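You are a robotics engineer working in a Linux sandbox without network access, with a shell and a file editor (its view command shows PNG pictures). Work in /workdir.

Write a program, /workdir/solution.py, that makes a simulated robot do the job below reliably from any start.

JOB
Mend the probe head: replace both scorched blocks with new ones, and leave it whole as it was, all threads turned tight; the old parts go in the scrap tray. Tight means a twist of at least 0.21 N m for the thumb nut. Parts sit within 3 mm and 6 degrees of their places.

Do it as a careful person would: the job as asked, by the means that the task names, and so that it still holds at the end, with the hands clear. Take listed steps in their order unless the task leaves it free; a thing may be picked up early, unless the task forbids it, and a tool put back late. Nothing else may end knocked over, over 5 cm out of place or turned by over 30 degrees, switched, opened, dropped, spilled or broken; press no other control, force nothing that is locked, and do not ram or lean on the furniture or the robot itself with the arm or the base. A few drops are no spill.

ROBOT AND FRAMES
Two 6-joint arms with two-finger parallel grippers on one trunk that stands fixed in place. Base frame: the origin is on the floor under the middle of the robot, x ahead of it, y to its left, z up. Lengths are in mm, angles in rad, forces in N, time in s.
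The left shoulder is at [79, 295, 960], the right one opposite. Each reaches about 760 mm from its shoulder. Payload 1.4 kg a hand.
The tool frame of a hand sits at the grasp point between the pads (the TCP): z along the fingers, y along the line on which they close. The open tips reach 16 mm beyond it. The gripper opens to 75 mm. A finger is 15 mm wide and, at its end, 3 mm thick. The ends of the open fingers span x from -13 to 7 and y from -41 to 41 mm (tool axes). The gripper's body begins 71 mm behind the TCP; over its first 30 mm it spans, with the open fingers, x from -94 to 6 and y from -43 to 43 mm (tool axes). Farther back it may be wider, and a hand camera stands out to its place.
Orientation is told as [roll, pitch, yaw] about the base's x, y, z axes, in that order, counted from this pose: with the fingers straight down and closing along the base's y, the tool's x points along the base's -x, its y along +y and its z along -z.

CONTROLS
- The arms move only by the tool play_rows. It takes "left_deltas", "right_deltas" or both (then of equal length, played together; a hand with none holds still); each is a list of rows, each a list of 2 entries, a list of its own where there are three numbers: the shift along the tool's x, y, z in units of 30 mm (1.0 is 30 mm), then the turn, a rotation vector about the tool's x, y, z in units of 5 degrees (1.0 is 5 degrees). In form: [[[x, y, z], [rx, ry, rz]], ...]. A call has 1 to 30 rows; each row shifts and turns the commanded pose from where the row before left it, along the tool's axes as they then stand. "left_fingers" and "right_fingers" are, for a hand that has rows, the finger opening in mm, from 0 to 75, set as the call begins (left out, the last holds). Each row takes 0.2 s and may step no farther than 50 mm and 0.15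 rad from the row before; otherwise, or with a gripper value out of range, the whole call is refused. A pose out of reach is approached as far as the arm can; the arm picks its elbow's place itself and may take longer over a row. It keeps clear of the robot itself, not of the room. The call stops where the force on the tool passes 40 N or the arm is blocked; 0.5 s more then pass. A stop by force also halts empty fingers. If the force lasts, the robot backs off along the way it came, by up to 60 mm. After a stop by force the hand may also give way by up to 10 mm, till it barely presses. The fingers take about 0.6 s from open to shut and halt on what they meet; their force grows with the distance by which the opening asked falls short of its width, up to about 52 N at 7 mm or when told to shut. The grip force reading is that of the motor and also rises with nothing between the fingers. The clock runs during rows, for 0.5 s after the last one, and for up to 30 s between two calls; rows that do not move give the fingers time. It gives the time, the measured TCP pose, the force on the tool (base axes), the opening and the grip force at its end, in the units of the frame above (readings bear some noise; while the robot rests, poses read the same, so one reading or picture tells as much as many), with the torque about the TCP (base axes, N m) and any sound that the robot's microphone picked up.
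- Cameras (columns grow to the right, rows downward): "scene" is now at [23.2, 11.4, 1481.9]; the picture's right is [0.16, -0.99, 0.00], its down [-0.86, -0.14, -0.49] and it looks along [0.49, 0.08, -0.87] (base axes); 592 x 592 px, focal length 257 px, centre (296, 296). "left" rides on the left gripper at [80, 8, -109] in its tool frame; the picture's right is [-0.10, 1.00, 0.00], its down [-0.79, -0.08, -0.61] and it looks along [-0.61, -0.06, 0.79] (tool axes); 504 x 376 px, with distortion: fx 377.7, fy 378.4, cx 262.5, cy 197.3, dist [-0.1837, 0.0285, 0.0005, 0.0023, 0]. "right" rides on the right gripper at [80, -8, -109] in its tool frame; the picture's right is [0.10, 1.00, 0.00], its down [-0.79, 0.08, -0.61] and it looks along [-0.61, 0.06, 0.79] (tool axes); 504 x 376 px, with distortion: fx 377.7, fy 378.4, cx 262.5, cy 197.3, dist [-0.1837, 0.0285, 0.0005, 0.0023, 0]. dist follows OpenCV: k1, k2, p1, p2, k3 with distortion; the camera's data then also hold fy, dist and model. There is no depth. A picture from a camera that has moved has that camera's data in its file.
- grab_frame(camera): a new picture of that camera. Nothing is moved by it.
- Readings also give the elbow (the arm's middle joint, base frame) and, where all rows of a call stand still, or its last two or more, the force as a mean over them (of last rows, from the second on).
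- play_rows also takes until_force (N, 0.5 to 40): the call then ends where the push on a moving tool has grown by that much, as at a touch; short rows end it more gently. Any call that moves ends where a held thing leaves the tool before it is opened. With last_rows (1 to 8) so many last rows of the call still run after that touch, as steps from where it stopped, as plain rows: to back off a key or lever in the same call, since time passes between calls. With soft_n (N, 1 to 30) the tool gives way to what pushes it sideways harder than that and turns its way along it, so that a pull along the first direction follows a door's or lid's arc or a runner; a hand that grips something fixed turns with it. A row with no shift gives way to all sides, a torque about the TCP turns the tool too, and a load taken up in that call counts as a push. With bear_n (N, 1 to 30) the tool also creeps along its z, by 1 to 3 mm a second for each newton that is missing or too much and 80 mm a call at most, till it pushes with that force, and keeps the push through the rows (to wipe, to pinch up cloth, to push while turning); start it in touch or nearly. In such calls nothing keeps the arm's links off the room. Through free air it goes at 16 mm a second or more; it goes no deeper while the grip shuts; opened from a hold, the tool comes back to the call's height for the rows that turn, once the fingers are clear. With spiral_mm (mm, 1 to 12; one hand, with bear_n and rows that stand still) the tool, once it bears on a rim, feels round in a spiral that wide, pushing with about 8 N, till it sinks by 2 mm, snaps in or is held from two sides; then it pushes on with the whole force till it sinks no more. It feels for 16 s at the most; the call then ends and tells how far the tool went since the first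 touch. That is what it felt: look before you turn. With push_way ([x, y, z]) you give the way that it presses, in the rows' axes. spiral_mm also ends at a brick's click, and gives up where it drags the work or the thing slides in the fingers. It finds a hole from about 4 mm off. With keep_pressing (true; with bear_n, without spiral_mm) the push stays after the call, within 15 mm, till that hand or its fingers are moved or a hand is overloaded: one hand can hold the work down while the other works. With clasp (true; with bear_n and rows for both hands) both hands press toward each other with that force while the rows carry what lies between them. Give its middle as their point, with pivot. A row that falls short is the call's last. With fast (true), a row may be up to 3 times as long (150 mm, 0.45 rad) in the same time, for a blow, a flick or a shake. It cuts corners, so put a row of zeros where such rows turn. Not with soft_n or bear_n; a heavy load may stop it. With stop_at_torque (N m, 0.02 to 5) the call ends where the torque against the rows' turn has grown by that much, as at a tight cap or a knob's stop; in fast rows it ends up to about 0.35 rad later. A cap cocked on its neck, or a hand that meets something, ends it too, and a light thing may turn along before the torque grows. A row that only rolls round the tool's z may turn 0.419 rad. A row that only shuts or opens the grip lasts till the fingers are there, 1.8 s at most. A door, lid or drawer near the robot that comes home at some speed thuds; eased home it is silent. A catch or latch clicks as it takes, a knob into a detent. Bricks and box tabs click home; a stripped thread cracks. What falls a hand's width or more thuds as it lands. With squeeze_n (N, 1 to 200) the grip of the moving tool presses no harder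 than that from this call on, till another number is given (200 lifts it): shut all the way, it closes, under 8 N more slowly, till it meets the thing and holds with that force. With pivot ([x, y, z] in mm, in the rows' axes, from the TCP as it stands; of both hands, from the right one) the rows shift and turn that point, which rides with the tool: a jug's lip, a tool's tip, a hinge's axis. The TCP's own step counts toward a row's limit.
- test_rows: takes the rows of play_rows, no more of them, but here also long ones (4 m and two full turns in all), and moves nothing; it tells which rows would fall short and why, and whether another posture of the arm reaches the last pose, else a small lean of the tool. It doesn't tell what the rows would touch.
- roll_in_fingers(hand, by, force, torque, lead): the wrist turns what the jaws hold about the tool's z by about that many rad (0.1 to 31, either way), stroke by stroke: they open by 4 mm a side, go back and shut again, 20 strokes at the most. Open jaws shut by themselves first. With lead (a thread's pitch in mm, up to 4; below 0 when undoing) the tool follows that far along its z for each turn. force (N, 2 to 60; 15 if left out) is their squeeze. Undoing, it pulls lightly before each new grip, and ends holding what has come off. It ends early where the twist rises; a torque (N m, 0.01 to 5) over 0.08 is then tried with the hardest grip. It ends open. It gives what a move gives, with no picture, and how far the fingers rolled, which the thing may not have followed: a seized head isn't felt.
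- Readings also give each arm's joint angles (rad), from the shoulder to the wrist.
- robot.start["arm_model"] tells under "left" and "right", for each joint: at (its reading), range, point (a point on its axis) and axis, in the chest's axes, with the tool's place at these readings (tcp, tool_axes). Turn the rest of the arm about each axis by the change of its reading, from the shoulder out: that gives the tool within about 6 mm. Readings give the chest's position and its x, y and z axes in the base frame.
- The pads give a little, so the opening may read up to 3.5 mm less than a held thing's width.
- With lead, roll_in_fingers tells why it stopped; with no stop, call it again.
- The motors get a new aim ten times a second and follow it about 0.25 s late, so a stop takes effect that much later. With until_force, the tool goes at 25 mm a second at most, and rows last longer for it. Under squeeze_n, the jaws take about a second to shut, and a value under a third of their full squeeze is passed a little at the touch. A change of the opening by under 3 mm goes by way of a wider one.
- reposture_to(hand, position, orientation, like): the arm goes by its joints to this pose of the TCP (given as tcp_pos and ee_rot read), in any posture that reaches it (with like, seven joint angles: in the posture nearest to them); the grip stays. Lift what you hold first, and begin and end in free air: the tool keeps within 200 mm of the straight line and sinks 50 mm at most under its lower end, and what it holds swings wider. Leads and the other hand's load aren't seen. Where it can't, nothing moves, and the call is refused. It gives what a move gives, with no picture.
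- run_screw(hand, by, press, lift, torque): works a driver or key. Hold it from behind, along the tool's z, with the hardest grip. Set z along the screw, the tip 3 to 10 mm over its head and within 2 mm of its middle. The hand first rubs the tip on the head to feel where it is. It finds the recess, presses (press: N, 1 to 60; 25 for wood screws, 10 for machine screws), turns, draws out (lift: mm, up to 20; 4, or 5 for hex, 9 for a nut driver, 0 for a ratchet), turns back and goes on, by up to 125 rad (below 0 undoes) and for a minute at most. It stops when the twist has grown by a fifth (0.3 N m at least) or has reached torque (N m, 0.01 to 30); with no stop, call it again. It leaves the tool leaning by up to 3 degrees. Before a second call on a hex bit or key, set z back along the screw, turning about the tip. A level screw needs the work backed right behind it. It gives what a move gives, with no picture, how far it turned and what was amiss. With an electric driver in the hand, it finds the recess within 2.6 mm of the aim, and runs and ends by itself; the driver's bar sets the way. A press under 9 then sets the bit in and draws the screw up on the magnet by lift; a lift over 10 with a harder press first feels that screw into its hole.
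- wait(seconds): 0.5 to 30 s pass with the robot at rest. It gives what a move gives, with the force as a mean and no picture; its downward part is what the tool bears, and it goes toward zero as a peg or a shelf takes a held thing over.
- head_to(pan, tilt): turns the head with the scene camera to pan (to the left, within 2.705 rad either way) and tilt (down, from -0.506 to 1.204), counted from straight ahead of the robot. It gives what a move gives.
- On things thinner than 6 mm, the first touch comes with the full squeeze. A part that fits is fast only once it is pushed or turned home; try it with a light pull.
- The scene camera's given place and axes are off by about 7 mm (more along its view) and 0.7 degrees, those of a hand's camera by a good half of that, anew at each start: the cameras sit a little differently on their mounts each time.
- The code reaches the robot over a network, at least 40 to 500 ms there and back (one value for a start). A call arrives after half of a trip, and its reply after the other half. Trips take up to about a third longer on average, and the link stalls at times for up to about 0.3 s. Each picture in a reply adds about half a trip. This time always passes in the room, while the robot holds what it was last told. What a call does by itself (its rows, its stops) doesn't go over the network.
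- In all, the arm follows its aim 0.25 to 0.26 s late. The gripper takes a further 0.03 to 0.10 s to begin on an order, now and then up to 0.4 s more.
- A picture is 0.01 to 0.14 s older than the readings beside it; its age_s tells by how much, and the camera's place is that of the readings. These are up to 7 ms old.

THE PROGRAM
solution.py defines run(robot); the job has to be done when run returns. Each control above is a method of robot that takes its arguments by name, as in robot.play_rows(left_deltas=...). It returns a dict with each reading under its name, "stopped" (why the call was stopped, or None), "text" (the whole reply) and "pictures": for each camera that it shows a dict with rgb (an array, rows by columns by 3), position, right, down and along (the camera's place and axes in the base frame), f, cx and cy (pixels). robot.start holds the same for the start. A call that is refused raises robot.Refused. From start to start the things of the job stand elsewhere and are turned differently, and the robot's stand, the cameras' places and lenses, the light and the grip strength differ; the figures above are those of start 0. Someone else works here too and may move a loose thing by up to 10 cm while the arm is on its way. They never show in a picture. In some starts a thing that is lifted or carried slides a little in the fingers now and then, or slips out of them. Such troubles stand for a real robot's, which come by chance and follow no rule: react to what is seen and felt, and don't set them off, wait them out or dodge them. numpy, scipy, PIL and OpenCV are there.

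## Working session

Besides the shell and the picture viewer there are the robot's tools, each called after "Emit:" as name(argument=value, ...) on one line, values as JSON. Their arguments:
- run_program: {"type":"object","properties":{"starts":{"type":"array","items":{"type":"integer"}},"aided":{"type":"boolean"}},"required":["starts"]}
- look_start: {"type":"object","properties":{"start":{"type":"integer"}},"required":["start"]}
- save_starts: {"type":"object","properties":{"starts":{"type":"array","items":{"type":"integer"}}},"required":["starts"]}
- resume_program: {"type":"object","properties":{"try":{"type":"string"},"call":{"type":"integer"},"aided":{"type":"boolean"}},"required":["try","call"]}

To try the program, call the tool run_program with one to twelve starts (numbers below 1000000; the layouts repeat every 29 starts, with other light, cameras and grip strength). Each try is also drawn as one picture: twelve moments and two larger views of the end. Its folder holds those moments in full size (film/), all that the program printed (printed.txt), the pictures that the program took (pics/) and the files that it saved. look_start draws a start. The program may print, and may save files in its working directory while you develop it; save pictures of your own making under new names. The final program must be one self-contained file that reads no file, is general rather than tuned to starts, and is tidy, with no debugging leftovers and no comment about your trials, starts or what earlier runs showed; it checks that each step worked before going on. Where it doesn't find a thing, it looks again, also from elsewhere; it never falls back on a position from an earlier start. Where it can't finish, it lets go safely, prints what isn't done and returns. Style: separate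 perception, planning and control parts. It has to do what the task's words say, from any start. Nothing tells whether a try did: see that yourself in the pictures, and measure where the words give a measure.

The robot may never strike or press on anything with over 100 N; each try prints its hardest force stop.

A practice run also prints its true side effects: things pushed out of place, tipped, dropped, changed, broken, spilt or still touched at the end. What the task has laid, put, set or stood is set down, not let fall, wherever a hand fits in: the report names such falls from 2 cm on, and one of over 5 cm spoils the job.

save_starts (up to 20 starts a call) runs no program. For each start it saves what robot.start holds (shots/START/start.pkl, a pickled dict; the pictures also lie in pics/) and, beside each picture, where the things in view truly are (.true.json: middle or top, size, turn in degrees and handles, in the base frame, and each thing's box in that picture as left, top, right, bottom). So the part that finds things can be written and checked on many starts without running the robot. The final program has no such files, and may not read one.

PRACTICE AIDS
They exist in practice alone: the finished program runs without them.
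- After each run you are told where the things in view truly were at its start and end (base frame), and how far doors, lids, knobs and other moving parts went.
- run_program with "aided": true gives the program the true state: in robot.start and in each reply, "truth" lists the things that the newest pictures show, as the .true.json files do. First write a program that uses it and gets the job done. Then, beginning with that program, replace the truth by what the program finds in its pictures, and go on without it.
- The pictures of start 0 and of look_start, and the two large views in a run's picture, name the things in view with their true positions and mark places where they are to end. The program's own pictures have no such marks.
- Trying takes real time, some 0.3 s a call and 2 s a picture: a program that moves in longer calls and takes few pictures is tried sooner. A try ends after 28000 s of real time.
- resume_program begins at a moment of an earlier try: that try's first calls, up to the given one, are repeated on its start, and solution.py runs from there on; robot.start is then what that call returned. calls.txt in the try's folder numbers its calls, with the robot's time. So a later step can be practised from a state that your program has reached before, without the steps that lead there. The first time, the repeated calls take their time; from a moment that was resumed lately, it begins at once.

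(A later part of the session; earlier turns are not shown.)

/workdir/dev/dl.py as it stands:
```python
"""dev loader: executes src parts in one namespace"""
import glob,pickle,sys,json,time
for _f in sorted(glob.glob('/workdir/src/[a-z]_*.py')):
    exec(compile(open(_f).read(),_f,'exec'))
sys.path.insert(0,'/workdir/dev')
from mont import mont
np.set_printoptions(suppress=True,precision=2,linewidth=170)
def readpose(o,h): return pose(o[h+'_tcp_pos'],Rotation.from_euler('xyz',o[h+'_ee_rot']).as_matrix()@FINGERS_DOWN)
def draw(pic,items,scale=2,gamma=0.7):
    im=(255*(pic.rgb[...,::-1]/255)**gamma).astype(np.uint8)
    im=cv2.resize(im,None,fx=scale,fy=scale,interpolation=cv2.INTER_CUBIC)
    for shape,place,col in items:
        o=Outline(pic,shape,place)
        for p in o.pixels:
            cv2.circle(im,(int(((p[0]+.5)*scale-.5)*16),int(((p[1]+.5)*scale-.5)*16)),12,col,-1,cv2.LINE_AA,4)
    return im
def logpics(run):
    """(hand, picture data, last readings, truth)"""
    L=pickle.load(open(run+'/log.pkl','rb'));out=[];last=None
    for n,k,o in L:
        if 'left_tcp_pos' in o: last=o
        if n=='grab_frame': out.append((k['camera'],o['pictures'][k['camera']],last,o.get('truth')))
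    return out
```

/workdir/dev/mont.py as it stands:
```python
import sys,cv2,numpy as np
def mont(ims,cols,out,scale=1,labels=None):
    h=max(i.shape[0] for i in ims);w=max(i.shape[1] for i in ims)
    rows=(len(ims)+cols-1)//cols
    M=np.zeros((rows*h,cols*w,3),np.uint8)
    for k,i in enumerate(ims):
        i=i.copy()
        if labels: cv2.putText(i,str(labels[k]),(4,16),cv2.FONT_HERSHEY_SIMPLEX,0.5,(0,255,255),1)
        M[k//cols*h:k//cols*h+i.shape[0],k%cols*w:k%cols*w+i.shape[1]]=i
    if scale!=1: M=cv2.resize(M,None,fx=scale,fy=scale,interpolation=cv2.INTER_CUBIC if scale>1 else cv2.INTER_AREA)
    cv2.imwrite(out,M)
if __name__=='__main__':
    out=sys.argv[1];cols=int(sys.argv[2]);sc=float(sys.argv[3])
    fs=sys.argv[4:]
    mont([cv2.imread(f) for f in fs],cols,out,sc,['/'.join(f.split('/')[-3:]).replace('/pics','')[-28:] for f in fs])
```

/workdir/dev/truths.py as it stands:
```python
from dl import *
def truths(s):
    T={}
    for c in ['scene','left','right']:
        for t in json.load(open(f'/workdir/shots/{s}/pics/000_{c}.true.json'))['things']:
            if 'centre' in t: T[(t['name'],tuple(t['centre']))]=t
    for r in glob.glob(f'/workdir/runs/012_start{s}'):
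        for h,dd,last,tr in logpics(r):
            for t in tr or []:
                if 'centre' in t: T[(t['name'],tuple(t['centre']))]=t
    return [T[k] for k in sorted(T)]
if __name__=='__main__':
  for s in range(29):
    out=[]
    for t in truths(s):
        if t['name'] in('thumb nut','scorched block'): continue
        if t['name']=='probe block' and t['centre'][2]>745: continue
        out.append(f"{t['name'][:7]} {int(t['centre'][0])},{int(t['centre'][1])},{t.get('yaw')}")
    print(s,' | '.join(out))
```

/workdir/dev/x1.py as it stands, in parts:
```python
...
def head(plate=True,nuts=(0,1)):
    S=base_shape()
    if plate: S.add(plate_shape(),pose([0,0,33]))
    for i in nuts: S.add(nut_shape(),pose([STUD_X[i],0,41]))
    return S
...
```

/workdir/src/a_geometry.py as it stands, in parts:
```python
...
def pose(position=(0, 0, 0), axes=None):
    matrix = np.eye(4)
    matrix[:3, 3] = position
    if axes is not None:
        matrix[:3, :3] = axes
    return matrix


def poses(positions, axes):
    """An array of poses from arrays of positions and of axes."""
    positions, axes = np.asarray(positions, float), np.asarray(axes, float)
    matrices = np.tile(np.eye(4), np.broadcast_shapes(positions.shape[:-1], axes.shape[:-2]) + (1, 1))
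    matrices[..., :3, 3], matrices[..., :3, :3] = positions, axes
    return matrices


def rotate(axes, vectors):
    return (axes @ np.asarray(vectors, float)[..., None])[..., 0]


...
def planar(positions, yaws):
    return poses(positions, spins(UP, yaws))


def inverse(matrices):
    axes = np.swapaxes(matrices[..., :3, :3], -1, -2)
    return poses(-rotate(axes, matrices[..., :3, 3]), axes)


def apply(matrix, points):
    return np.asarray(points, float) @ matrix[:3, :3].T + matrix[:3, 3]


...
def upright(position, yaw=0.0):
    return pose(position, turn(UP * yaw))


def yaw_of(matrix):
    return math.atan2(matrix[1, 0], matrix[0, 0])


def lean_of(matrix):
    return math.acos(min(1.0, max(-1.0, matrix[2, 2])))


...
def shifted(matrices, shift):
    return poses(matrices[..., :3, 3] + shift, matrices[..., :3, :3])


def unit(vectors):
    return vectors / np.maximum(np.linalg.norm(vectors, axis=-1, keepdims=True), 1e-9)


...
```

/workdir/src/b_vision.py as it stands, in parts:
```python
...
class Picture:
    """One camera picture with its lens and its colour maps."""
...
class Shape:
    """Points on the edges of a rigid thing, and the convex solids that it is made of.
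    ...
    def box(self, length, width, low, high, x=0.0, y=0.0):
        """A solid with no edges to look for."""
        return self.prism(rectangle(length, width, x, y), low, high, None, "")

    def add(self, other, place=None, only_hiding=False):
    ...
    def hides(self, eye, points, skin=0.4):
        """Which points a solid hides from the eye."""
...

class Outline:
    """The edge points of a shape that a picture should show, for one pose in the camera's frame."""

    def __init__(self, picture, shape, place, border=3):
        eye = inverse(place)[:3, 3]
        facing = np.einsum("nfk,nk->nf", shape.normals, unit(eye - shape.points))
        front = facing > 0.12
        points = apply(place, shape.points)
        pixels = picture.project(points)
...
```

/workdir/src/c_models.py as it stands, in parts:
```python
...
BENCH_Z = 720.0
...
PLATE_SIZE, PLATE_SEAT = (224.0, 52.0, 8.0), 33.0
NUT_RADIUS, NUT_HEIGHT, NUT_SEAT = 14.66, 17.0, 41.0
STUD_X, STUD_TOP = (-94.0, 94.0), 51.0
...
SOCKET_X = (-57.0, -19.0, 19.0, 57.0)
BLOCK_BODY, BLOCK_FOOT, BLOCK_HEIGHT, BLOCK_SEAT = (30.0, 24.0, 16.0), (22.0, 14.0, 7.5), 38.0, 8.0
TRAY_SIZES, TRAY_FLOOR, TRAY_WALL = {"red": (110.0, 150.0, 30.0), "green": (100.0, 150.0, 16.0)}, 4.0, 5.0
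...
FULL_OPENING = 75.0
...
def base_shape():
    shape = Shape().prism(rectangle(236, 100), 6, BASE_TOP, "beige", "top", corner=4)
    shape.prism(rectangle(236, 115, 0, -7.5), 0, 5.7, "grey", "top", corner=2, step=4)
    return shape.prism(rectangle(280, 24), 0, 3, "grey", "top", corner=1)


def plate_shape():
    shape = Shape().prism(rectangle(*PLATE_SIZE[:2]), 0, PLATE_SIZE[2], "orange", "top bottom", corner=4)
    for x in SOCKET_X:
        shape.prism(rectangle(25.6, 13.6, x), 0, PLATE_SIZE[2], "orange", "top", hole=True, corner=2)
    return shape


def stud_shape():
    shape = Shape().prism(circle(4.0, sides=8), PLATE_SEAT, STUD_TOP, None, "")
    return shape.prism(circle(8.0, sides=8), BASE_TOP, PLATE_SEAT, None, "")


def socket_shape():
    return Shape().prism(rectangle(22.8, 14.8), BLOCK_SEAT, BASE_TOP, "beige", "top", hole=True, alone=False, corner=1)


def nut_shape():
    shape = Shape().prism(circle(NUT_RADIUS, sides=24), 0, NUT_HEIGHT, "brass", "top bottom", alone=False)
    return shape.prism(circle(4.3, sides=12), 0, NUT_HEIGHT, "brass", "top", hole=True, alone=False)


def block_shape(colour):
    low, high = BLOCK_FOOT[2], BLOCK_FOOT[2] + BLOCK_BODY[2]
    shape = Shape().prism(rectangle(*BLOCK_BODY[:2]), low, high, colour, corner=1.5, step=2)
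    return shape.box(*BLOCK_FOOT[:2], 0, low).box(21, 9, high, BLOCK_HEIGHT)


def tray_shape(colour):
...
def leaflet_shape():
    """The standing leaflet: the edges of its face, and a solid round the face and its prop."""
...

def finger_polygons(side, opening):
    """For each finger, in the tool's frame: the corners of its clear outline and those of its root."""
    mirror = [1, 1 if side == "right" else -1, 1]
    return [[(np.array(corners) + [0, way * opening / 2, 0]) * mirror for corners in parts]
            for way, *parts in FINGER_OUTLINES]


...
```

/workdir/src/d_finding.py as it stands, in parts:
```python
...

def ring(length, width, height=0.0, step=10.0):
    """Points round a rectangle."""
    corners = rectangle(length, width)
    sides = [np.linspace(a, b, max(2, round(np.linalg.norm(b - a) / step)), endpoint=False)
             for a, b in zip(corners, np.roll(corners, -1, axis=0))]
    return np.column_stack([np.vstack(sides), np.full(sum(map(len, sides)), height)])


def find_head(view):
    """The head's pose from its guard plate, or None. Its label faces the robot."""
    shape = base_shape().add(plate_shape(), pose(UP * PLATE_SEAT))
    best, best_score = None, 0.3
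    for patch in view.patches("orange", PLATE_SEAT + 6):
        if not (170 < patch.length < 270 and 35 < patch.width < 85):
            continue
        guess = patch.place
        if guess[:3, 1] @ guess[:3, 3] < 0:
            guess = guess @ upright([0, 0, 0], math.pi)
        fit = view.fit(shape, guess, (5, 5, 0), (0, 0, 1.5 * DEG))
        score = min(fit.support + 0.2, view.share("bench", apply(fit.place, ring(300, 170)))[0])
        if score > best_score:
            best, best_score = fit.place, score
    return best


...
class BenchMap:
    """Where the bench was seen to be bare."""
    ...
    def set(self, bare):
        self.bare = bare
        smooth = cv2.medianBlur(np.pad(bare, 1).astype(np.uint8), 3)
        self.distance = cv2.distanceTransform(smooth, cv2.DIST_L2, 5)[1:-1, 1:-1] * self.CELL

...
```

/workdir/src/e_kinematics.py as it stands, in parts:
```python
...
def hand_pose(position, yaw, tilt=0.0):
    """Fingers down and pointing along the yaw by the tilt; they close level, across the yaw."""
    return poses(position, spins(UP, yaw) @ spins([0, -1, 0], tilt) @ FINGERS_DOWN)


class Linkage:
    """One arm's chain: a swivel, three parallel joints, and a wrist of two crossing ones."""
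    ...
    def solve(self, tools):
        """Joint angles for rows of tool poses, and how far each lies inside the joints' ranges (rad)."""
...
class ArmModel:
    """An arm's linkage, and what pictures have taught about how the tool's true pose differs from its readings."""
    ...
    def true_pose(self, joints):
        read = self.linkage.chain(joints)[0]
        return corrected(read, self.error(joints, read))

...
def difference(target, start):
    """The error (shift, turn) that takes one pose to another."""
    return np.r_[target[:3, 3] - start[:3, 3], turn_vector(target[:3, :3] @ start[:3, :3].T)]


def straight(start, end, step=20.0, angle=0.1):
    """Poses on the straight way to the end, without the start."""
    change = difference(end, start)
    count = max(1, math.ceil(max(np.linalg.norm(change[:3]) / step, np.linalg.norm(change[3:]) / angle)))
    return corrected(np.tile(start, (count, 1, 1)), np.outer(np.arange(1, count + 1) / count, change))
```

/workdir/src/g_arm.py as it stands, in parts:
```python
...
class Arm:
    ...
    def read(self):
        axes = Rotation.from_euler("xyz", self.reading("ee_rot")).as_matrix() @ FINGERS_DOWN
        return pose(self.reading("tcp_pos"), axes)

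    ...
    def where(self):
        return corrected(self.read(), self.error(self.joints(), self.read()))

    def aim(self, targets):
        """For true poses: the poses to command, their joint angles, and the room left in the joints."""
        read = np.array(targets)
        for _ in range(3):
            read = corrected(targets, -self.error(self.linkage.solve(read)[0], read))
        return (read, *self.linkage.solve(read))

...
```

View /workdir/v/a.png

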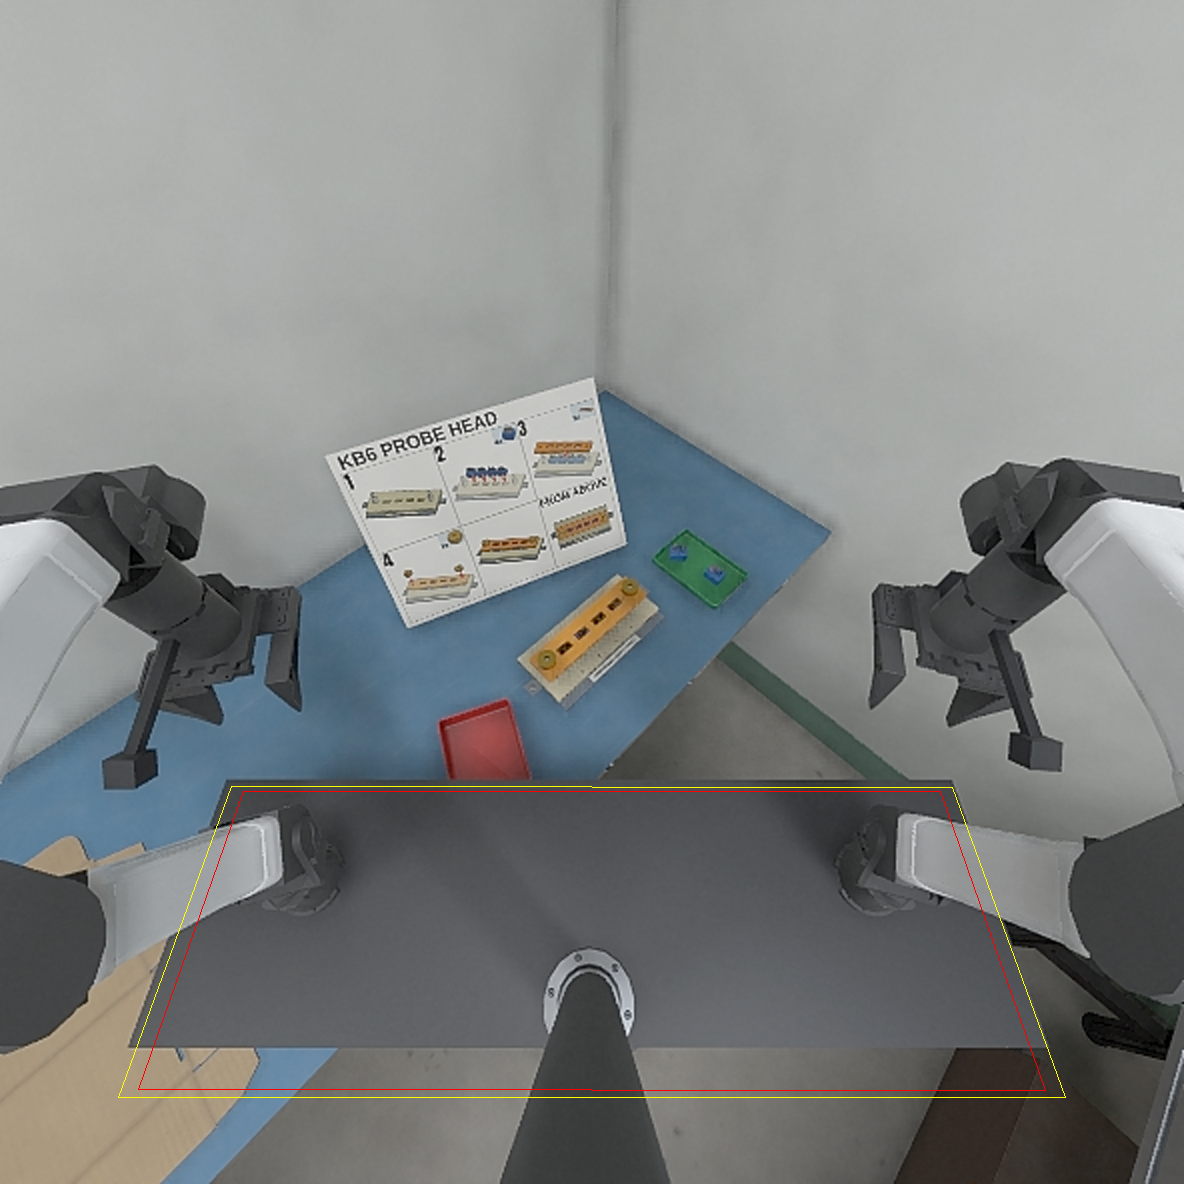

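```bash
cd /workdir/src; cat > f_planning.py <<'E'
# =============================================================================
# Planning, part 2: what stands where, and which poses and ways are free
# =============================================================================

MOUNT = Shape().box(300, 810, 850, 897, x=3)
PARK_RADIUS, PARK_HEIGHT, PARK_SWING = 150.0, 990.0, 14 * DEG
TILTS = np.array([0, 10, 20, 28, 35, 41, 46, -12, -24, -34, -42]) * DEG
LEAST_ROOM, LEAST_GAP, TRAVEL_GAP = 0.05, 0.7, 12.0


class Part:
    """A loose part. Its state: "fitted" in the head, "loose", "held", "lost" or "scrapped"."""

    def __init__(self, name, kind, place, seat=None):
        self.name, self.kind, self.place, self.seat = name, kind, place, seat
        self.state = "loose" if seat is None else "fitted"
        self.secure = seat is not None

    @property
    def form(self):
        return FORMS[self.kind]


class Scene:
    """Everything that is known about the bench."""

    def __init__(self, head):
        self.head, self.leaflet, self.trays, self.parts, self.bench = head, None, {}, [], BenchMap()

    def seat(self, x, height):
        return self.head @ pose([x, 0, height])

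    def those(self, kind, *states):
        return [part for part in self.parts if part.kind == kind and (not states or part.state in states)]

    def obstacles(self, without=None):
        shape = Shape().add(BASE, self.head, only_hiding=True)
        for x in STUD_X:
            if without is None or without.kind in ("old", "new"):
                shape.add(STUD, self.seat(x, 0), only_hiding=True)
        for colour, place in self.trays.items():
            shape.add(TRAYS[colour], place, only_hiding=True)
        if self.leaflet is not None:
            shape.add(LEAFLET, self.leaflet, only_hiding=True)
        for part in self.parts:
            if part is not without and part.state not in ("held", "lost"):
                shape.add(part.form.shape, part.place, only_hiding=True)
        return shape

    def landmark(self, without=None):
        """The head with what is fitted to it, in its own frame."""
        shape, to_head = Shape().add(BASE), inverse(self.head)
        fitted = [part for part in self.parts if part.state == "fitted"]
        for part in fitted:
            shape.add(part.form.shape, to_head @ part.place, only_hiding=part is without or not part.secure)
        for x in SOCKET_X:
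            if all(np.linalg.norm(part.place[:3, 3] - self.seat(x, BLOCK_SEAT)[:3, 3]) > 10 for part in fitted):
                shape.add(SOCKET, pose([x, 0, 0]))
        return shape

    def free_spots(self, length, width, yaws, near):
        """Poses on the bare bench for a thing of this size, the nearest and roomiest first."""
        u, v, yaw = (grid.ravel() for grid in np.meshgrid(np.arange(-300, 301, 15), np.arange(-240, 241, 12), yaws))
        places = self.head @ planar(np.column_stack([u, v, 0 * u]), yaw)
        spine = np.outer(np.linspace(-0.5, 0.5, 1 + round(length / width) * 2) * (length - width), [1, 0, 0])
        points = rotate(places[:, None, :3, :3], spine) + places[:, None, :3, 3]
        room = self.bench.room(points).min(axis=1) - width / 2
        places, points, room = places[room > 8], points[room > 8], room[room > 8]
        room = np.minimum(room, clearance(self.obstacles().solids, points + UP * 2, width / 2))
        costs = np.linalg.norm(places[:, :2, 3] - near[:2], axis=1) / 150 + np.maximum(36 - room, 0) / 10
        order = np.argsort(costs)
        order = order[room[order] > 8]
        return places[order], costs[order]


def clearance(solids, points, radii):
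    """For each row of balls, their least distance from the convex solids."""
    points = np.asarray(points, np.float32)
    least = np.full(points.shape[:-2], 60.0)
    if points.size:
        flat = points.reshape(-1, 3)
        middle, half = (flat.max(axis=0) + flat.min(axis=0)) / 2, np.ptp(flat, axis=0) / 2
        for normals, offsets in solids:
            if (normals @ middle - np.abs(normals) @ half - offsets).max() - np.max(radii) < 60:
                gaps = (normals.astype(np.float32) @ flat.T - offsets.astype(np.float32)[:, None]).max(axis=0)
                least = np.minimum(least, (gaps.reshape(points.shape[:-1]) - radii).min(axis=-1))
    return least


def hand_balls(opening):
    """Balls (x, y, z, radius) that fill out the hand, in the tool's frame. The large ones include a margin."""
    levels = ((17.5, -6, 3), (12, -11, 4), (5, -17, 5), (-2, -23, 6.3), (-10, -30, 7.6), (-28, -45, 15), (-50, -60, 25))
    fingers = [[5.5 + share * (back - 5.5), way * (opening / 2 + out * thickness * (1 - 0.6 * share)), z, 0]
               for z, back, thickness in levels for share in (0, 0.5, 1) for out in (0, 1) for way in (-1, 1)]
    body = [[x, y, -86, 21] for x in (-80, -45, -10) for y in (-30, 0, 30)]
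    rest = [[86, 0, -116, 31], [40, 0, -125, 22], [-44, 0, -135, 45], [-44, 0, -185, 45], [-44, 0, -240, 58]]
    return np.array(fingers + body + rest, float)


def park_pose(model, swing=PARK_SWING):
    """High and near its own shoulder, swung outward a little."""
    yaw = math.copysign(1, model.linkage.shoulder[1]) * swing
    return hand_pose([*model.linkage.shoulder[:2] + PARK_RADIUS * np.array([math.cos(yaw), math.sin(yaw)]),
                      PARK_HEIGHT], yaw)


class Space:
    """The room that one arm has, with the other one parked. The part is the one that it grips or is to grip."""

    def __init__(self, model, scene, opening, part=None, hold=None):
        self.model, self.balls = model, hand_balls(opening)
        parked = Shape().box(300, 190, PARK_HEIGHT - 25, 1400, 190, -1.12 * model.linkage.shoulder[1])
        self.solids = scene.obstacles(part).solids + MOUNT.solids + parked.solids + [(UP[None], np.array([BENCH_Z]))]
        self.load = None if hold is None else apply(hold, part.form.corners)

    def gaps(self, tools, loaded=False):
        balls = self.balls
        if loaded and self.load is not None:
            balls = np.vstack([balls, np.column_stack([self.load, np.zeros(len(self.load))])])
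        points = balls[:, :3] @ np.swapaxes(tools[:, :3, :3], 1, 2) + tools[:, None, :3, 3]
        return clearance(self.solids, points, balls[:, 3])

    def costs(self, tools, rise=25.0):
        """How awkward each pose is; endless where the hand can't be there, or can't rise from there."""
        room = self.model.linkage.solve(tools)[1]
        near = np.flatnonzero(room > -0.6)
        costs = np.full(len(tools), np.inf)
        if len(near):
            room = np.minimum(*(self.model.aim(shifted(tools[near], UP * up), 2)[2] for up in (0, rise)))
            near, room = near[room > LEAST_ROOM], room[room > LEAST_ROOM]
            gaps = self.gaps(tools[near])
            gaps = np.minimum(gaps, self.gaps(shifted(tools[near], UP * rise)))
            tilt = np.arccos(np.clip(-tools[near, 2, 2], -1, 1))
            costs[near] = np.where(gaps > LEAST_GAP, 2 * tilt ** 2 + 6 * np.maximum(0.25 - room, 0)
                                   + 0.15 * np.maximum(5 - gaps, 0), np.inf)
        return costs

    def sweep(self, start, end, step):
        """The way by the joints, kept to an even slope."""
        ends = self.model.aim(np.array([start, end]))[1]
        shares = np.linspace(0, 1, 41)
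        tools = self.model.true_pose(ends[0] + np.outer(shares, ends[1] - ends[0]))
        lengths = np.maximum(np.linalg.norm(np.diff(tools[:, :3, 3], axis=0), axis=1) / step,
                             np.linalg.norm(np.diff(tools[:, :3, :3], axis=0), axis=(1, 2)) / 0.18)
        lengths = np.r_[0, np.cumsum(lengths + 1e-6)]
        shares = np.interp(np.linspace(0, lengths[-1], math.ceil(lengths[-1]) + 1)[1:], lengths, shares)
        tools = self.model.true_pose(ends[0] + np.outer(shares, ends[1] - ends[0]))
        level = tools.copy()
        level[:, 2, 3] = start[2, 3] + shares * (end[2, 3] - start[2, 3])
        return level if self.model.aim(level, 2)[2].min() > 0.02 else tools

    def route(self, start, goal, step=32.0):
        """Poses on a free way: up, across and down, as low as it can be. None if there is none."""
        ends = np.array([start, goal])
        needs = np.minimum(self.gaps(ends, True), TRAVEL_GAP) - 1.5
        best, best_spare = None, -np.inf
        for rise, pull in ((0, 0), (15, 0), (30, 0), (50, 0), (80, 0), (30, 60), (120, 0), (80, 60), (170, 0),
                           (120, 120), (190, 120), (190, 220)):
            level = ends[:, 2, 3].min() + rise
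            raised = shifted(ends, np.maximum(level - ends[:, 2, 3], 0)[:, None] * UP)
            outward = (ends[:, :3, 3] - self.model.linkage.shoulder) * [1, 1, 0]
            pulls = np.clip(np.linalg.norm(outward, axis=1) - 260, 0, pull)
            first, last = shifted(raised, -unit(outward) * pulls[:, None])
            if self.model.aim(np.array([first, last]), 2)[2].min() < 0.02:
                continue
            out = np.concatenate([straight(start, raised[0], step * 0.6), straight(raised[0], first, step)])
            back = np.concatenate([straight(last, raised[1], step), straight(raised[1], goal, step * 0.6)])
            across = self.sweep(first, last, step)
            if self.model.aim(np.concatenate([out, across, back]), 2)[2][2:].min() < 0.0:
                continue
            spare = min(self.gaps(out, True).min() - needs[0], self.gaps(back, True).min() - needs[1],
                        self.gaps(densely(first, across), True).min() - (needs.min() if rise == 0 and near_each_other(start, goal) else TRAVEL_GAP - 1.5))
            if spare > best_spare:
                best, best_spare = np.concatenate([out[bool(not pulls[0] and raised[0, 2, 3] == start[2, 3]) * 2:],
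                                                   across, back[bool(not pulls[1] and raised[1, 2, 3] == goal[2, 3]) * 2:]]), spare
            if spare >= 0:
                break
        return best if best_spare > -8 else None


def densely(start, way):
    return np.concatenate([straight(a, b, 10, 0.08) for a, b in zip([start, *way], way)])


def near_each_other(a, b):
    change = difference(a, b)
    return np.linalg.norm(change[:3]) < 25 and np.linalg.norm(change[3:]) < 10 * DEG
E
cat > g_grasps.py <<'E'
# =============================================================================
# Planning, part 3: grips, strokes and places to look from
# =============================================================================

PAD = np.array([-1.0, 0.0, 10.5])
TIP_CORNERS = np.array([[5.5, 0, 17.5], [-4, 0, 17.5], [-8.5, 0, 14.8]])
STROKE_OPENING = 41.0


def grip_pose(point, yaw, tilt):
    """The hand with its pads over a point, and the lowest corner of its tips as high as that point."""
    axes = hand_pose(np.zeros(3), yaw, tilt)[..., :3, :3]
    lowest = (axes[..., 2, :] @ TIP_CORNERS.T).min(axis=-1)
    return poses(point - rotate(axes, PAD) * [1, 1, 0] - lowest[..., None] * UP, axes)


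class Grip:
    """A pose of one hand round a part: the width that it will hold, and how far it opens on the way there."""

    def __init__(self, side, tool, width, opening, cost, skew=0.0):
        self.side, self.tool, self.width, self.opening, self.cost, self.skew = side, tool, width, opening, cost, skew


def grip_choices(part):
    """Each way to take hold of a part as it lies: the point for the tips, the yaws, the width and a cost."""
    form, place = part.form, part.place
    middle = apply(place, form.middle)
    underside = middle[2] - np.abs(place[2, :3]) @ form.size / 2
    for lift, extra in zip(form.tip_heights, (0, 0.4)):
        point = np.r_[middle[:2], underside + lift]
        if part.kind == "nut" and lean_of(place) < 0.5:
            yield point, np.arange(0, 360, 15) * DEG, form.size[0], 0.0, extra
            continue
        for axis in form.grip_axes:
            if abs(place[2, axis]) > 0.4:
                continue
            yaw, width = math.atan2(place[1, axis], place[0, axis]), form.size[axis]
            for skew in ((0, 12, 24, 36, 45) if part.kind == "new" and part.state == "loose" else (0,)):
                yaws = yaw + np.unique(np.add.outer([-90, 90], [-skew, skew])) * DEG
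                yield point, yaws, width, skew * DEG, extra + skew / 10


def grips(model, scene, part):
    """The grips that one arm can take on a part, the best first."""
    found = []
    for point, yaws, width, skew, extra in grip_choices(part):
        yaws, tilts = (grid.ravel() for grid in np.meshgrid(yaws, TILTS))
        tools = grip_pose(point, yaws, tilts)
        for play, narrow in ((12.0, 0.0), (6.0, 0.7)):
            opening = width + play + 20 * math.sin(skew)
            costs = Space(model, scene, opening, part).costs(tools) + extra + narrow
            found += [Grip(model.side, tool, width, opening, cost, skew)
                      for tool, cost in zip(tools[np.isfinite(costs)], costs[np.isfinite(costs)])]
            tools = tools[~np.isfinite(costs)]
    return sorted(found, key=lambda grip: grip.cost)


def best_target(model, scene, part, hold, width, targets):
    """The best of the targets (poses and their costs) for a held part, with its cost; None if none will do."""
    places, costs = targets
    space = Space(model, scene, width + 8, part)
    for first in range(0, len(places), 400):
        batch = slice(first, first + 400)
        totals = space.costs(places[batch] @ inverse(hold)) + costs[batch]
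        if np.isfinite(totals).any():
            return places[batch][totals.argmin()], totals.min()
    return None, np.inf


def best_hop(models, scene, part, targets, effort=None, straight_only=False):
    """The best grip that takes a part to one of the targets, or None. Effort: a further cost for each grip."""
    choices = [(grip.cost + (effort(grip) if effort else 0), grip, model) for model in models
               for grip in grips(model, scene, part) if not (straight_only and grip.skew)]
    best, best_cost = None, np.inf
    for cost, grip, model in sorted(choices, key=lambda choice: choice[0])[:60]:
        if cost + targets[1].min(initial=np.inf) > best_cost - 0.2:
            break
        hold = inverse(grip.tool) @ part.place
        cost += best_target(model, scene, part, hold, grip.width, targets)[1]
        if cost < best_cost:
            best, best_cost = grip, cost
    return best


class Strokes:
    """How one arm turns a nut: with this tilt, between two yaws."""

    def __init__(self, side, tilt, low, high):
        self.side, self.tilt, self.low, self.high = side, tilt, low, high

    def tool(self, nut_bottom, yaw):
        return grip_pose(nut_bottom + UP * FORMS["nut"].tip_heights[0], yaw, self.tilt)


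def plan_strokes(models, scene, nut):
    """The arm and tilt that give the longest strokes on a nut's stud, or None."""
    best, best_score = None, -np.inf
    for model in models:
        space = Space(model, scene, STROKE_OPENING, nut)
        toward = nut.seat[:3, 3] - model.linkage.shoulder
        yaws = math.atan2(toward[1], toward[0]) + np.arange(-135, 136, 3) * DEG
        for tilt in np.arange(0, 41, 5) * DEG:
            costs = space.costs(Strokes(model.side, tilt, 0, 0).tool(nut.seat[:3, 3], yaws), 30)
            for steps in (60, 50, 40, 30, 20):
                worst = np.lib.stride_tricks.sliding_window_view(costs, steps + 1).max(axis=1)
                score = 2 * math.log(steps) - worst.min() - 0.6 * tilt
                if score > best_score:
                    first = worst.argmin()
                    best, best_score = Strokes(model.side, tilt, yaws[first], yaws[first + steps]), score
    return best


def viewpoints(model, scene, point, distance):
    """Poses from which the hand's camera sees a point above the fingers, and their costs."""
    eye, sight = np.array([80.0, 0.0, -109.0]), unit(np.array([-0.45, 0.0, 0.89]))
    yaws, tilts = (grid.ravel() for grid in np.meshgrid(np.arange(0, 360, 15), [-25, -12, 0, 12, 24]))
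    axes = hand_pose(np.zeros(3), yaws * DEG, tilts * DEG)[:, :3, :3]
    tools = poses(point - axes @ (eye + sight * distance), axes)
    space = Space(model, scene, FULL_OPENING)
    costs = space.costs(tools, 0) + 4 * (1 + (axes @ sight)[:, 2]) + np.maximum(45 - space.gaps(tools), 0) / 15
    screen = Shape().add(MOUNT)
    if scene.leaflet is not None:
        screen.add(LEAFLET, scene.leaflet, only_hiding=True)
    hidden = [screen.hides(apply(tool, eye), point[None])[0] for tool in tools]
    return tools, np.where(hidden, np.inf, costs)
E
git mv g_arm.py h_arm.py 2>/dev/null || mv g_arm.py h_arm.py
python - <<'E'
p='c_models.py';s=open(p).read()
a=s.index('def finger_polygons(')
new='''class Form:
    """A kind of loose part: its shape and colour, and the box of its body by which it is gripped."""

    def __init__(self, shape, colour, size, bottom, height, tip_heights, grip_axes):
        self.shape, self.colour, self.size, self.height = shape, colour, np.array(size), height
        self.middle = UP * (bottom + size[2] / 2)
        self.tip_heights, self.grip_axes = tip_heights, grip_axes
        self.corners = np.vstack([ring(size[0], size[1], bottom, 16), ring(*BLOCK_FOOT[:2], 0, 8)])


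BASE, STUD, SOCKET, LEAFLET = base_shape(), stud_shape(), socket_shape(), leaflet_shape()
TRAYS = {colour: tray_shape(colour) for colour in TRAY_SIZES}
FORMS = {
    "nut": Form(nut_shape(), "brass", (28.5, 28.5, NUT_HEIGHT), 0, NUT_HEIGHT, (5.5,), (2,)),
    "plate": Form(plate_shape(), "orange", PLATE_SIZE, 0, PLATE_SIZE[2], (1.3,), (1,)),
    "old": Form(block_shape("dark"), "dark", BLOCK_BODY, BLOCK_FOOT[2], BLOCK_HEIGHT, (3.0, 6.5), (1, 0)),
    "new": Form(block_shape("blue"), "blue", BLOCK_BODY, BLOCK_FOOT[2], BLOCK_HEIGHT, (3.0, 6.5), (1, 0)),
}


'''
s=s[:a]+new+s[a:]
open(p,'w').write(s)
p='d_finding.py';s=open(p).read()
a=s.index('def ring(');b=s.index('def find_head(')
ring=s[a:b];s=s[:a]+s[b:]
open(p,'w').write(s)
p='b_vision.py';s=open(p).read()
s=s.replace('class Outline:',ring+'class Outline:')
open(p,'w').write(s)
E
cd ../dev; cat > plan1.py <<'E'
from truths import *
def models_of(s):
    d=pickle.load(open(f'/workdir/shots/{s}/start.pkl','rb'))
    chest=pose(d["chest position"], Rotation.from_matrix(np.transpose(d["chest axes"])).as_matrix())
    return [ArmModel(h,Linkage(d['arm_model'][h],chest)) for h in('left','right')]
def scene_of(s):
    T=truths(s);up=lambda t,z=720:upright([*t['centre'][:2],z],t['yaw']*DEG)
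    g=lambda n:[t for t in T if t['name']==n]
    S=Scene(up(g('guard plate')[0]))
    if g('leaflet'): S.leaflet=up(g('leaflet')[0])
    else: S.leaflet=S.head@pose([0,240,0])
    S.trays['red']=up(g('scrap tray')[0])
    if g('green spares tray'): S.trays['green']=up(g('green spares tray')[0])
    P=lambda n,k,x,z:Part(n,k,S.seat(x,z),S.seat(x,z))
    S.parts=[P('nutA','nut',-94,41),P('nutB','nut',94,41),P('plate','plate',0,33)]+[P(f'b{i}','old' if i%2==0 else 'new',x,8) for i,x in enumerate(SOCKET_X)]
    S.parts+=[Part('spare','new',up(t,724)) for t in g('probe block') if t['centre'][2]<745]
    L=apply(inverse(S.head),S.bench.cells)
    S.bench.set((L[...,1]>-200)&(L[...,1]<400)&(L[...,0]<470)&(S.bench.cells[...,0]>185))
    return S
def gs(g): return None if g is None else f"{g.side[0]} yaw{math.degrees(yaw_of(g.tool@pose(axes=FINGERS_DOWN))):.0f} t{math.degrees(math.acos(-g.tool[2,2])):.0f} w{g.width:.0f} sk{g.skew/DEG:.0f} c{g.cost:.1f}"
if __name__=='__main__':
  for s in [int(a) for a in sys.argv[1:]] or range(29):
    M=models_of(s);S=scene_of(s);t0=time.time();out=[]
    for n in S.those('nut'):
        k=plan_strokes(M,S,n);out.append(k and f'{k.side[0]} t{k.tilt/DEG:.0f} {k.low/DEG:.0f}+{(k.high-k.low)/DEG:.0f}')
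    t1=time.time()
    S.parts=S.parts[2:]
    pl=S.parts[0]
    out.append(gs(best_hop(M,S,pl,S.free_spots(224,52,np.array([0,20,-20,45,-45,90])*DEG,pl.place[:3,3]))))
    t2=time.time()
    S.parts=S.parts[1:]
    olds=S.those('old');S.parts=[p for p in S.parts if p.kind!='old']
    for p in S.those('new','loose'):
        seats=np.array([o.seat@upright([0,0,0],y) for o in olds for y in(0,math.pi)])
        g=best_hop(M,S,p,(seats,np.zeros(4)),straight_only=True)
        r=np.linalg.norm(p.place[:2,3]-[60,-300])
        if g is None: out.append(f'r{r:.0f} STAGE '+str(gs(best_hop(M,S,p,S.free_spots(34,34,np.arange(0,360,30)*DEG,S.head[:3,3])))))
        else: out.append(f'r{r:.0f} '+gs(g))
    print(s,' | '.join(map(str,out)),np.round([t1-t0,t2-t1,time.time()-t2],1))
E
python plan1.py
```

```text
0 l t0 -136+180 | r t25 -33+120 | l yaw-45 t10 w52 sk0 c0.1 | r547 r yaw57 t20 w24 sk0 c0.5 | r597 STAGE r yaw39 t28 w30 sk0 c1.0 [0.5 0.2 2. ]
1 l t0 -134+180 | r t10 -80+180 | r yaw-45 t0 w52 sk0 c0.0 | r450 r yaw-99 t0 w24 sk0 c0.6 | r502 r yaw-94 t0 w24 sk0 c0.0 [0.6 0.3 1.3]
2 l t15 -123+180 | r t5 -88+180 | r yaw90 t10 w52 sk0 c0.1 | r417 r yaw7 t10 w24 sk0 c0.1 | r481 r yaw13 t10 w24 sk0 c0.1 [0.4 0.2 1. ]
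3 l t0 -134+180 | r t10 -80+180 | r yaw-45 t0 w52 sk0 c0.0 | r485 r yaw45 t10 w24 sk0 c0.1 | r546 r yaw-94 t12 w24 sk0 c0.6 [0.6 0.4 1. ]
4 l t0 -135+180 | r t15 -76+180 | r yaw-45 t0 w52 sk0 c0.0 | r552 STAGE r yaw13 t20 w30 sk0 c0.6 | r583 r yaw-34 t28 w24 sk0 c1.8 [0.5 0.3 1.6]
5 l t0 -134+180 | r t10 -80+180 | r yaw-45 t0 w52 sk0 c0.0 | r581 r yaw32 t28 w24 sk0 c0.5 | r641 r yaw38 t41 w24 sk0 c1.4 [0.6 0.5 0.9]
6 l t0 -136+180 | r t25 -33+120 | l yaw-45 t10 w52 sk0 c0.1 | r566 r yaw44 t28 w24 sk0 c0.5 | r616 STAGE r yaw42 t35 w30 sk0 c0.9 [0.5 0.2 1.8]
7 l t0 -135+180 | r t15 -76+180 | r yaw-45 t0 w52 sk0 c0.0 | r517 r yaw18 t10 w24 sk0 c0.4 | r580 r yaw24 t28 w24 sk0 c0.5 [0.5 0.3 0.8]
8 l t0 -132+180 | l t35 -76+90 | l yaw-45 t10 w52 sk0 c0.1 | r596 STAGE r yaw-24 t35 w30 sk0 c0.7 | r613 STAGE r yaw46 t35 w30 sk0 c1.4 [0.4 0.1 1.8]
9 l t0 -136+180 | r t25 -33+120 | l yaw-45 t10 w52 sk0 c0.1 | r567 r yaw26 t28 w24 sk0 c0.5 | r630 r yaw32 t35 w24 sk0 c1.7 [0.4 0.1 0.8]
10 l t5 -136+180 | r t20 -57+150 | r yaw135 t0 w52 sk0 c0.0 | r602 STAGE r yaw-21 t35 w30 sk0 c0.7 | r637 r yaw44 t46 w24 sk0 c2.3 [0.5 0.3 1.3]
11 l t0 -135+180 | r t15 -76+180 | r yaw-45 t0 w52 sk0 c0.0 | r504 r yaw18 t10 w24 sk0 c0.1 | r582 r yaw-25 t28 w24 sk0 c1.1 [0.6 0.3 1. ]
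12 l t15 -126+180 | r t5 -88+180 | r yaw90 t10 w52 sk0 c0.1 | r418 r yaw-8 t10 w24 sk0 c0.1 | r481 r yaw-2 t10 w24 sk0 c0.1 [0.5 0.2 1. ]
13 l t0 -134+180 | r t10 -80+180 | r yaw-45 t0 w52 sk0 c0.0 | r550 STAGE r yaw13 t20 w30 sk0 c1.1 | r562 r yaw-116 t12 w24 sk0 c2.0 [0.6 0.4 2. ]
14 l t0 -136+180 | r t5 -74+180 | l yaw-45 t0 w52 sk0 c0.0 | r477 r yaw-31 t10 w24 sk0 c0.4 | r537 r yaw40 t20 w24 sk0 c0.2 [0.6 0.4 1.2]
15 l t0 -136+180 | r t25 -33+120 | l yaw-45 t10 w52 sk0 c0.1 | r501 r yaw16 t10 w24 sk0 c0.1 | r558 r yaw17 t20 w24 sk0 c0.4 [0.5 0.2 1.4]
16 l t0 -135+180 | r t15 -76+180 | r yaw-45 t0 w52 sk0 c0.0 | r674 STAGE r yaw22 t46 w30 sk24 c4.2 | r674 STAGE r yaw-8 t46 w30 sk0 c2.2 [0.5 0.4 1.6]
17 l t0 -135+180 | r t15 -76+180 | r yaw-45 t0 w52 sk0 c0.0 | r630 STAGE r yaw-12 t35 w30 sk12 c2.9 | r662 STAGE r yaw10 t46 w30 sk0 c2.2 [0.5 0.4 1.8]
18 l t0 -136+180 | r t25 -33+120 | l yaw-45 t10 w52 sk0 c0.1 | r525 r yaw30 t20 w24 sk0 c0.2 | r576 STAGE r yaw25 t28 w30 sk0 c0.5 [0.5 0.1 1.6]
19 l t0 -134+180 | l t10 -115+180 | l yaw-45 t0 w52 sk0 c0.0 | r627 r yaw-5 t35 w24 sk0 c2.0 | r677 STAGE r yaw10 t46 w30 sk12 c3.4 [0.4 0.1 1.2]
20 l t0 -136+180 | r t25 -33+120 | l yaw-45 t10 w52 sk0 c0.1 | r525 r yaw14 t20 w24 sk0 c0.2 | r595 STAGE r yaw48 t35 w30 sk0 c1.2 [0.4 0.1 2.2]
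21 l t0 -136+180 | r t25 -33+120 | l yaw-45 t10 w52 sk0 c0.1 | r629 r yaw-8 t35 w24 sk0 c2.3 | r680 STAGE r yaw33 t46 w24 sk0 c2.7 [0.5 0.2 1.2]
22 l t0 -134+180 | r t10 -80+180 | r yaw-45 t0 w52 sk0 c0.0 | r469 r yaw-66 t0 w24 sk0 c0.0 | r558 STAGE r yaw21 t20 w30 sk0 c0.4 [0.6 0.4 1.7]
23 r t0 -93+180 | r t0 -135+180 | r yaw-90 t0 w52 sk0 c0.0 | r260 r yaw-11 t0 w24 sk0 c0.0 | r292 r yaw3 t0 w24 sk0 c0.8 [0.5 0.4 0.9]
24 l t15 -123+180 | r t5 -88+180 | r yaw90 t10 w52 sk0 c0.1 | r338 r yaw57 t10 w24 sk0 c0.7 | r407 r yaw-39 t10 w24 sk0 c0.2 [0.4 0.2 1.3]
25 l t0 -135+180 | r t15 -76+180 | r yaw-45 t0 w52 sk0 c0.0 | r563 r yaw2 t20 w24 sk0 c0.6 | r602 r yaw60 t41 w24 sk0 c1.3 [0.5 0.4 0.8]
26 l t0 -134+180 | r t10 -80+180 | r yaw-45 t0 w52 sk0 c0.0 | r479 r yaw18 t10 w24 sk0 c0.1 | r543 r yaw24 t20 w24 sk0 c0.2 [0.6 0.4 1.2]
27 l t0 -136+180 | r t25 -33+120 | l yaw-45 t10 w52 sk0 c0.1 | r609 STAGE r yaw6 t35 w30 sk0 c1.6 | r613 STAGE r yaw-32 t41 w24 sk0 c1.3 [0.5 0.1 2.1]
28 l t5 -136+180 | r t25 -57+150 | r yaw135 t0 w52 sk0 c0.0 | r562 r yaw-32 t28 w24 sk0 c1.3 | r621 r yaw-1 t35 w24 sk0 c1.6 [0.5 0.3 0.9]
```

```bash
cd /workdir/dev; python - <<'E'
from dl import *
for run in ('005_start23','008_start14'):
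    L=pickle.load(open(f'/workdir/runs/{run}/log.pkl','rb'))
    st=L[0][2]
    N={h:inverse(Picture(st['pictures'][h]).given_pose)@readpose(st,h) for h in('left','right')}
    for h,d,last,tr in logpics(f'/workdir/runs/{run}')[:14]:
        if h=='scene': continue
        e=difference(Picture(d).given_pose@N[h],readpose(last,h));print(e[:3],e[3:]/DEG,d.get('age_s'))
    print([k for n,k,o in L if n=='grab_frame'][:1],[list(o.keys()) for n,k,o in L if n=='grab_frame'][:1],[o['text'] for n,k,o in L if n=='grab_frame'][:1])
    print([list(o.keys()) for n,k,o in L if n=='play_rows'][:1])
E
```

```text
Traceback (most recent call last):
  File "<stdin>", line 5, in <module>
KeyError: 'left'
```

```bash
cd /workdir/dev; python - <<'E'
from dl import *
for run in ('005_start23','008_start14'):
    L=pickle.load(open(f'/workdir/runs/{run}/log.pkl','rb'))
    st=pickle.load(open(f'/workdir/shots/{run.split("start")[1]}/start.pkl','rb'))
    print(L[0][0],L[0][2]['pictures'].keys())
    N={h:inverse(Picture(st['pictures'][h]).given_pose)@readpose(st,h) for h in('left','right')}
    for h,d,last,tr in logpics(f'/workdir/runs/{run}')[:12]:
        if h=='scene': continue
        e=difference(Picture(d).given_pose@N[h],readpose(last,h));print(e[:3],e[3:]/DEG,d.get('age_s'))
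    print([k for n,k,o in L if n=='grab_frame'][:1],[list(o.keys()) for n,k,o in L if n=='grab_frame'][:1],[o['text'] for n,k,o in L if n=='grab_frame'][:1])
    print([list(o.keys()) for n,k,o in L if n=='play_rows'][:1])
E
```

```text
play_rows dict_keys([])
[-0.19 -0.05 -0.29] [-0.01 -0.04 -0.04] 0.131
[-0.27 -0.15 -0.26] [ 0.   -0.02 -0.04] 0.104
[-0.4  -0.47 -0.08] [-0.1  -0.2   0.03] 0.103
[-0.57 -0.27 -0.08] [-0.07 -0.12  0.02] 0.108
[-0.26 -0.9  -0.46] [-0.06 -0.24 -0.06] 0.117
[-0.28 -0.74 -0.33] [-0.02 -0.22 -0.11] 0.132
[ 0.09 -0.88 -0.15] [ 0.03 -0.19 -0.03] 0.116
[ 0.28 -0.8  -0.07] [-0.04 -0.2  -0.  ] 0.114
[ 0.18 -0.57  0.34] [-0.11 -0.13 -0.07] 0.123
[0.1  0.1  0.14] [0.01 0.09 0.08] 0.104
[ 0.65 -0.22 -0.06] [ 0.17  0.11 -0.04] 0.123
[ 0.74  0.21 -0.31] [ 0.17  0.04 -0.09] 0.129
[{'camera': 'right'}] [['stopped', 'text', 'taken', 'truth', 'pictures']] ['taken']
[['stopped', 'text', 'clock', 'left_tcp_pos', 'left_ee_rot', 'left_ft_force', 'left_torque', 'left_gripper_width', 'left_grasp_force', 'left_joint angles', 'left_elbow', 'right_tcp_pos', 'right_ee_rot', 'right_ft_force', 'right_torque', 'right_gripper_width', 'right_grasp_force', 'right_joint angles', 'right_elbow', "left joints allow a turn about the tool's z of", 'chest position', 'chest axes', 'head pan, tilt', 'truth', 'pictures']]
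start dict_keys(['scene', 'right', 'left'])
[-0.36 -0.12  0.06] [-0.01 -0.05  0.  ] 0.041
[-0.03  0.03  0.16] [ 0.02 -0.06 -0.05] 0.041
[0.35 0.37 0.04] [ 0.06 -0.03  0.12] 0.042
[-0.29 -0.05  0.57] [ 0.02 -0.13 -0.04] 0.036
[-0.63  1.04  0.16] [-0.04  0.02 -0.01] 0.023
[-0.8   0.8  -0.36] [-0.05 -0.08 -0.05] 0.05
[-0.62  0.69 -0.12] [ 0.01 -0.03  0.02] 0.029
[ 0.57  0.02 -0.17] [ 0.01 -0.01  0.01] 0.026
[ 0.42 -0.19 -0.03] [ 0.01 -0.05  0.05] 0.055
[ 0.7  -0.04  0.02] [-0.05  0.01  0.04] 0.043
[ 0.8  -0.26 -0.17] [ 0.05 -0.04  0.03] 0.035
[ 0.6  -0.06  0.19] [ 0.02  0.04 -0.08] 0.023
[{'camera': 'left'}] [['stopped', 'text', 'taken', 'truth', 'pictures']] ['taken']
[['stopped', 'text', 'clock', 'left_tcp_pos', 'left_ee_rot', 'left_ft_force', 'left_torque', 'left_gripper_width', 'left_grasp_force', 'left_joint angles', 'left_elbow', 'right_tcp_pos', 'right_ee_rot', 'right_ft_force', 'right_torque', 'right_gripper_width', 'right_grasp_force', 'right_joint angles', 'right_elbow', "left joints allow a turn about the tool's z of", 'chest position', 'chest axes', 'head pan, tilt', 'truth', 'pictures']]
```

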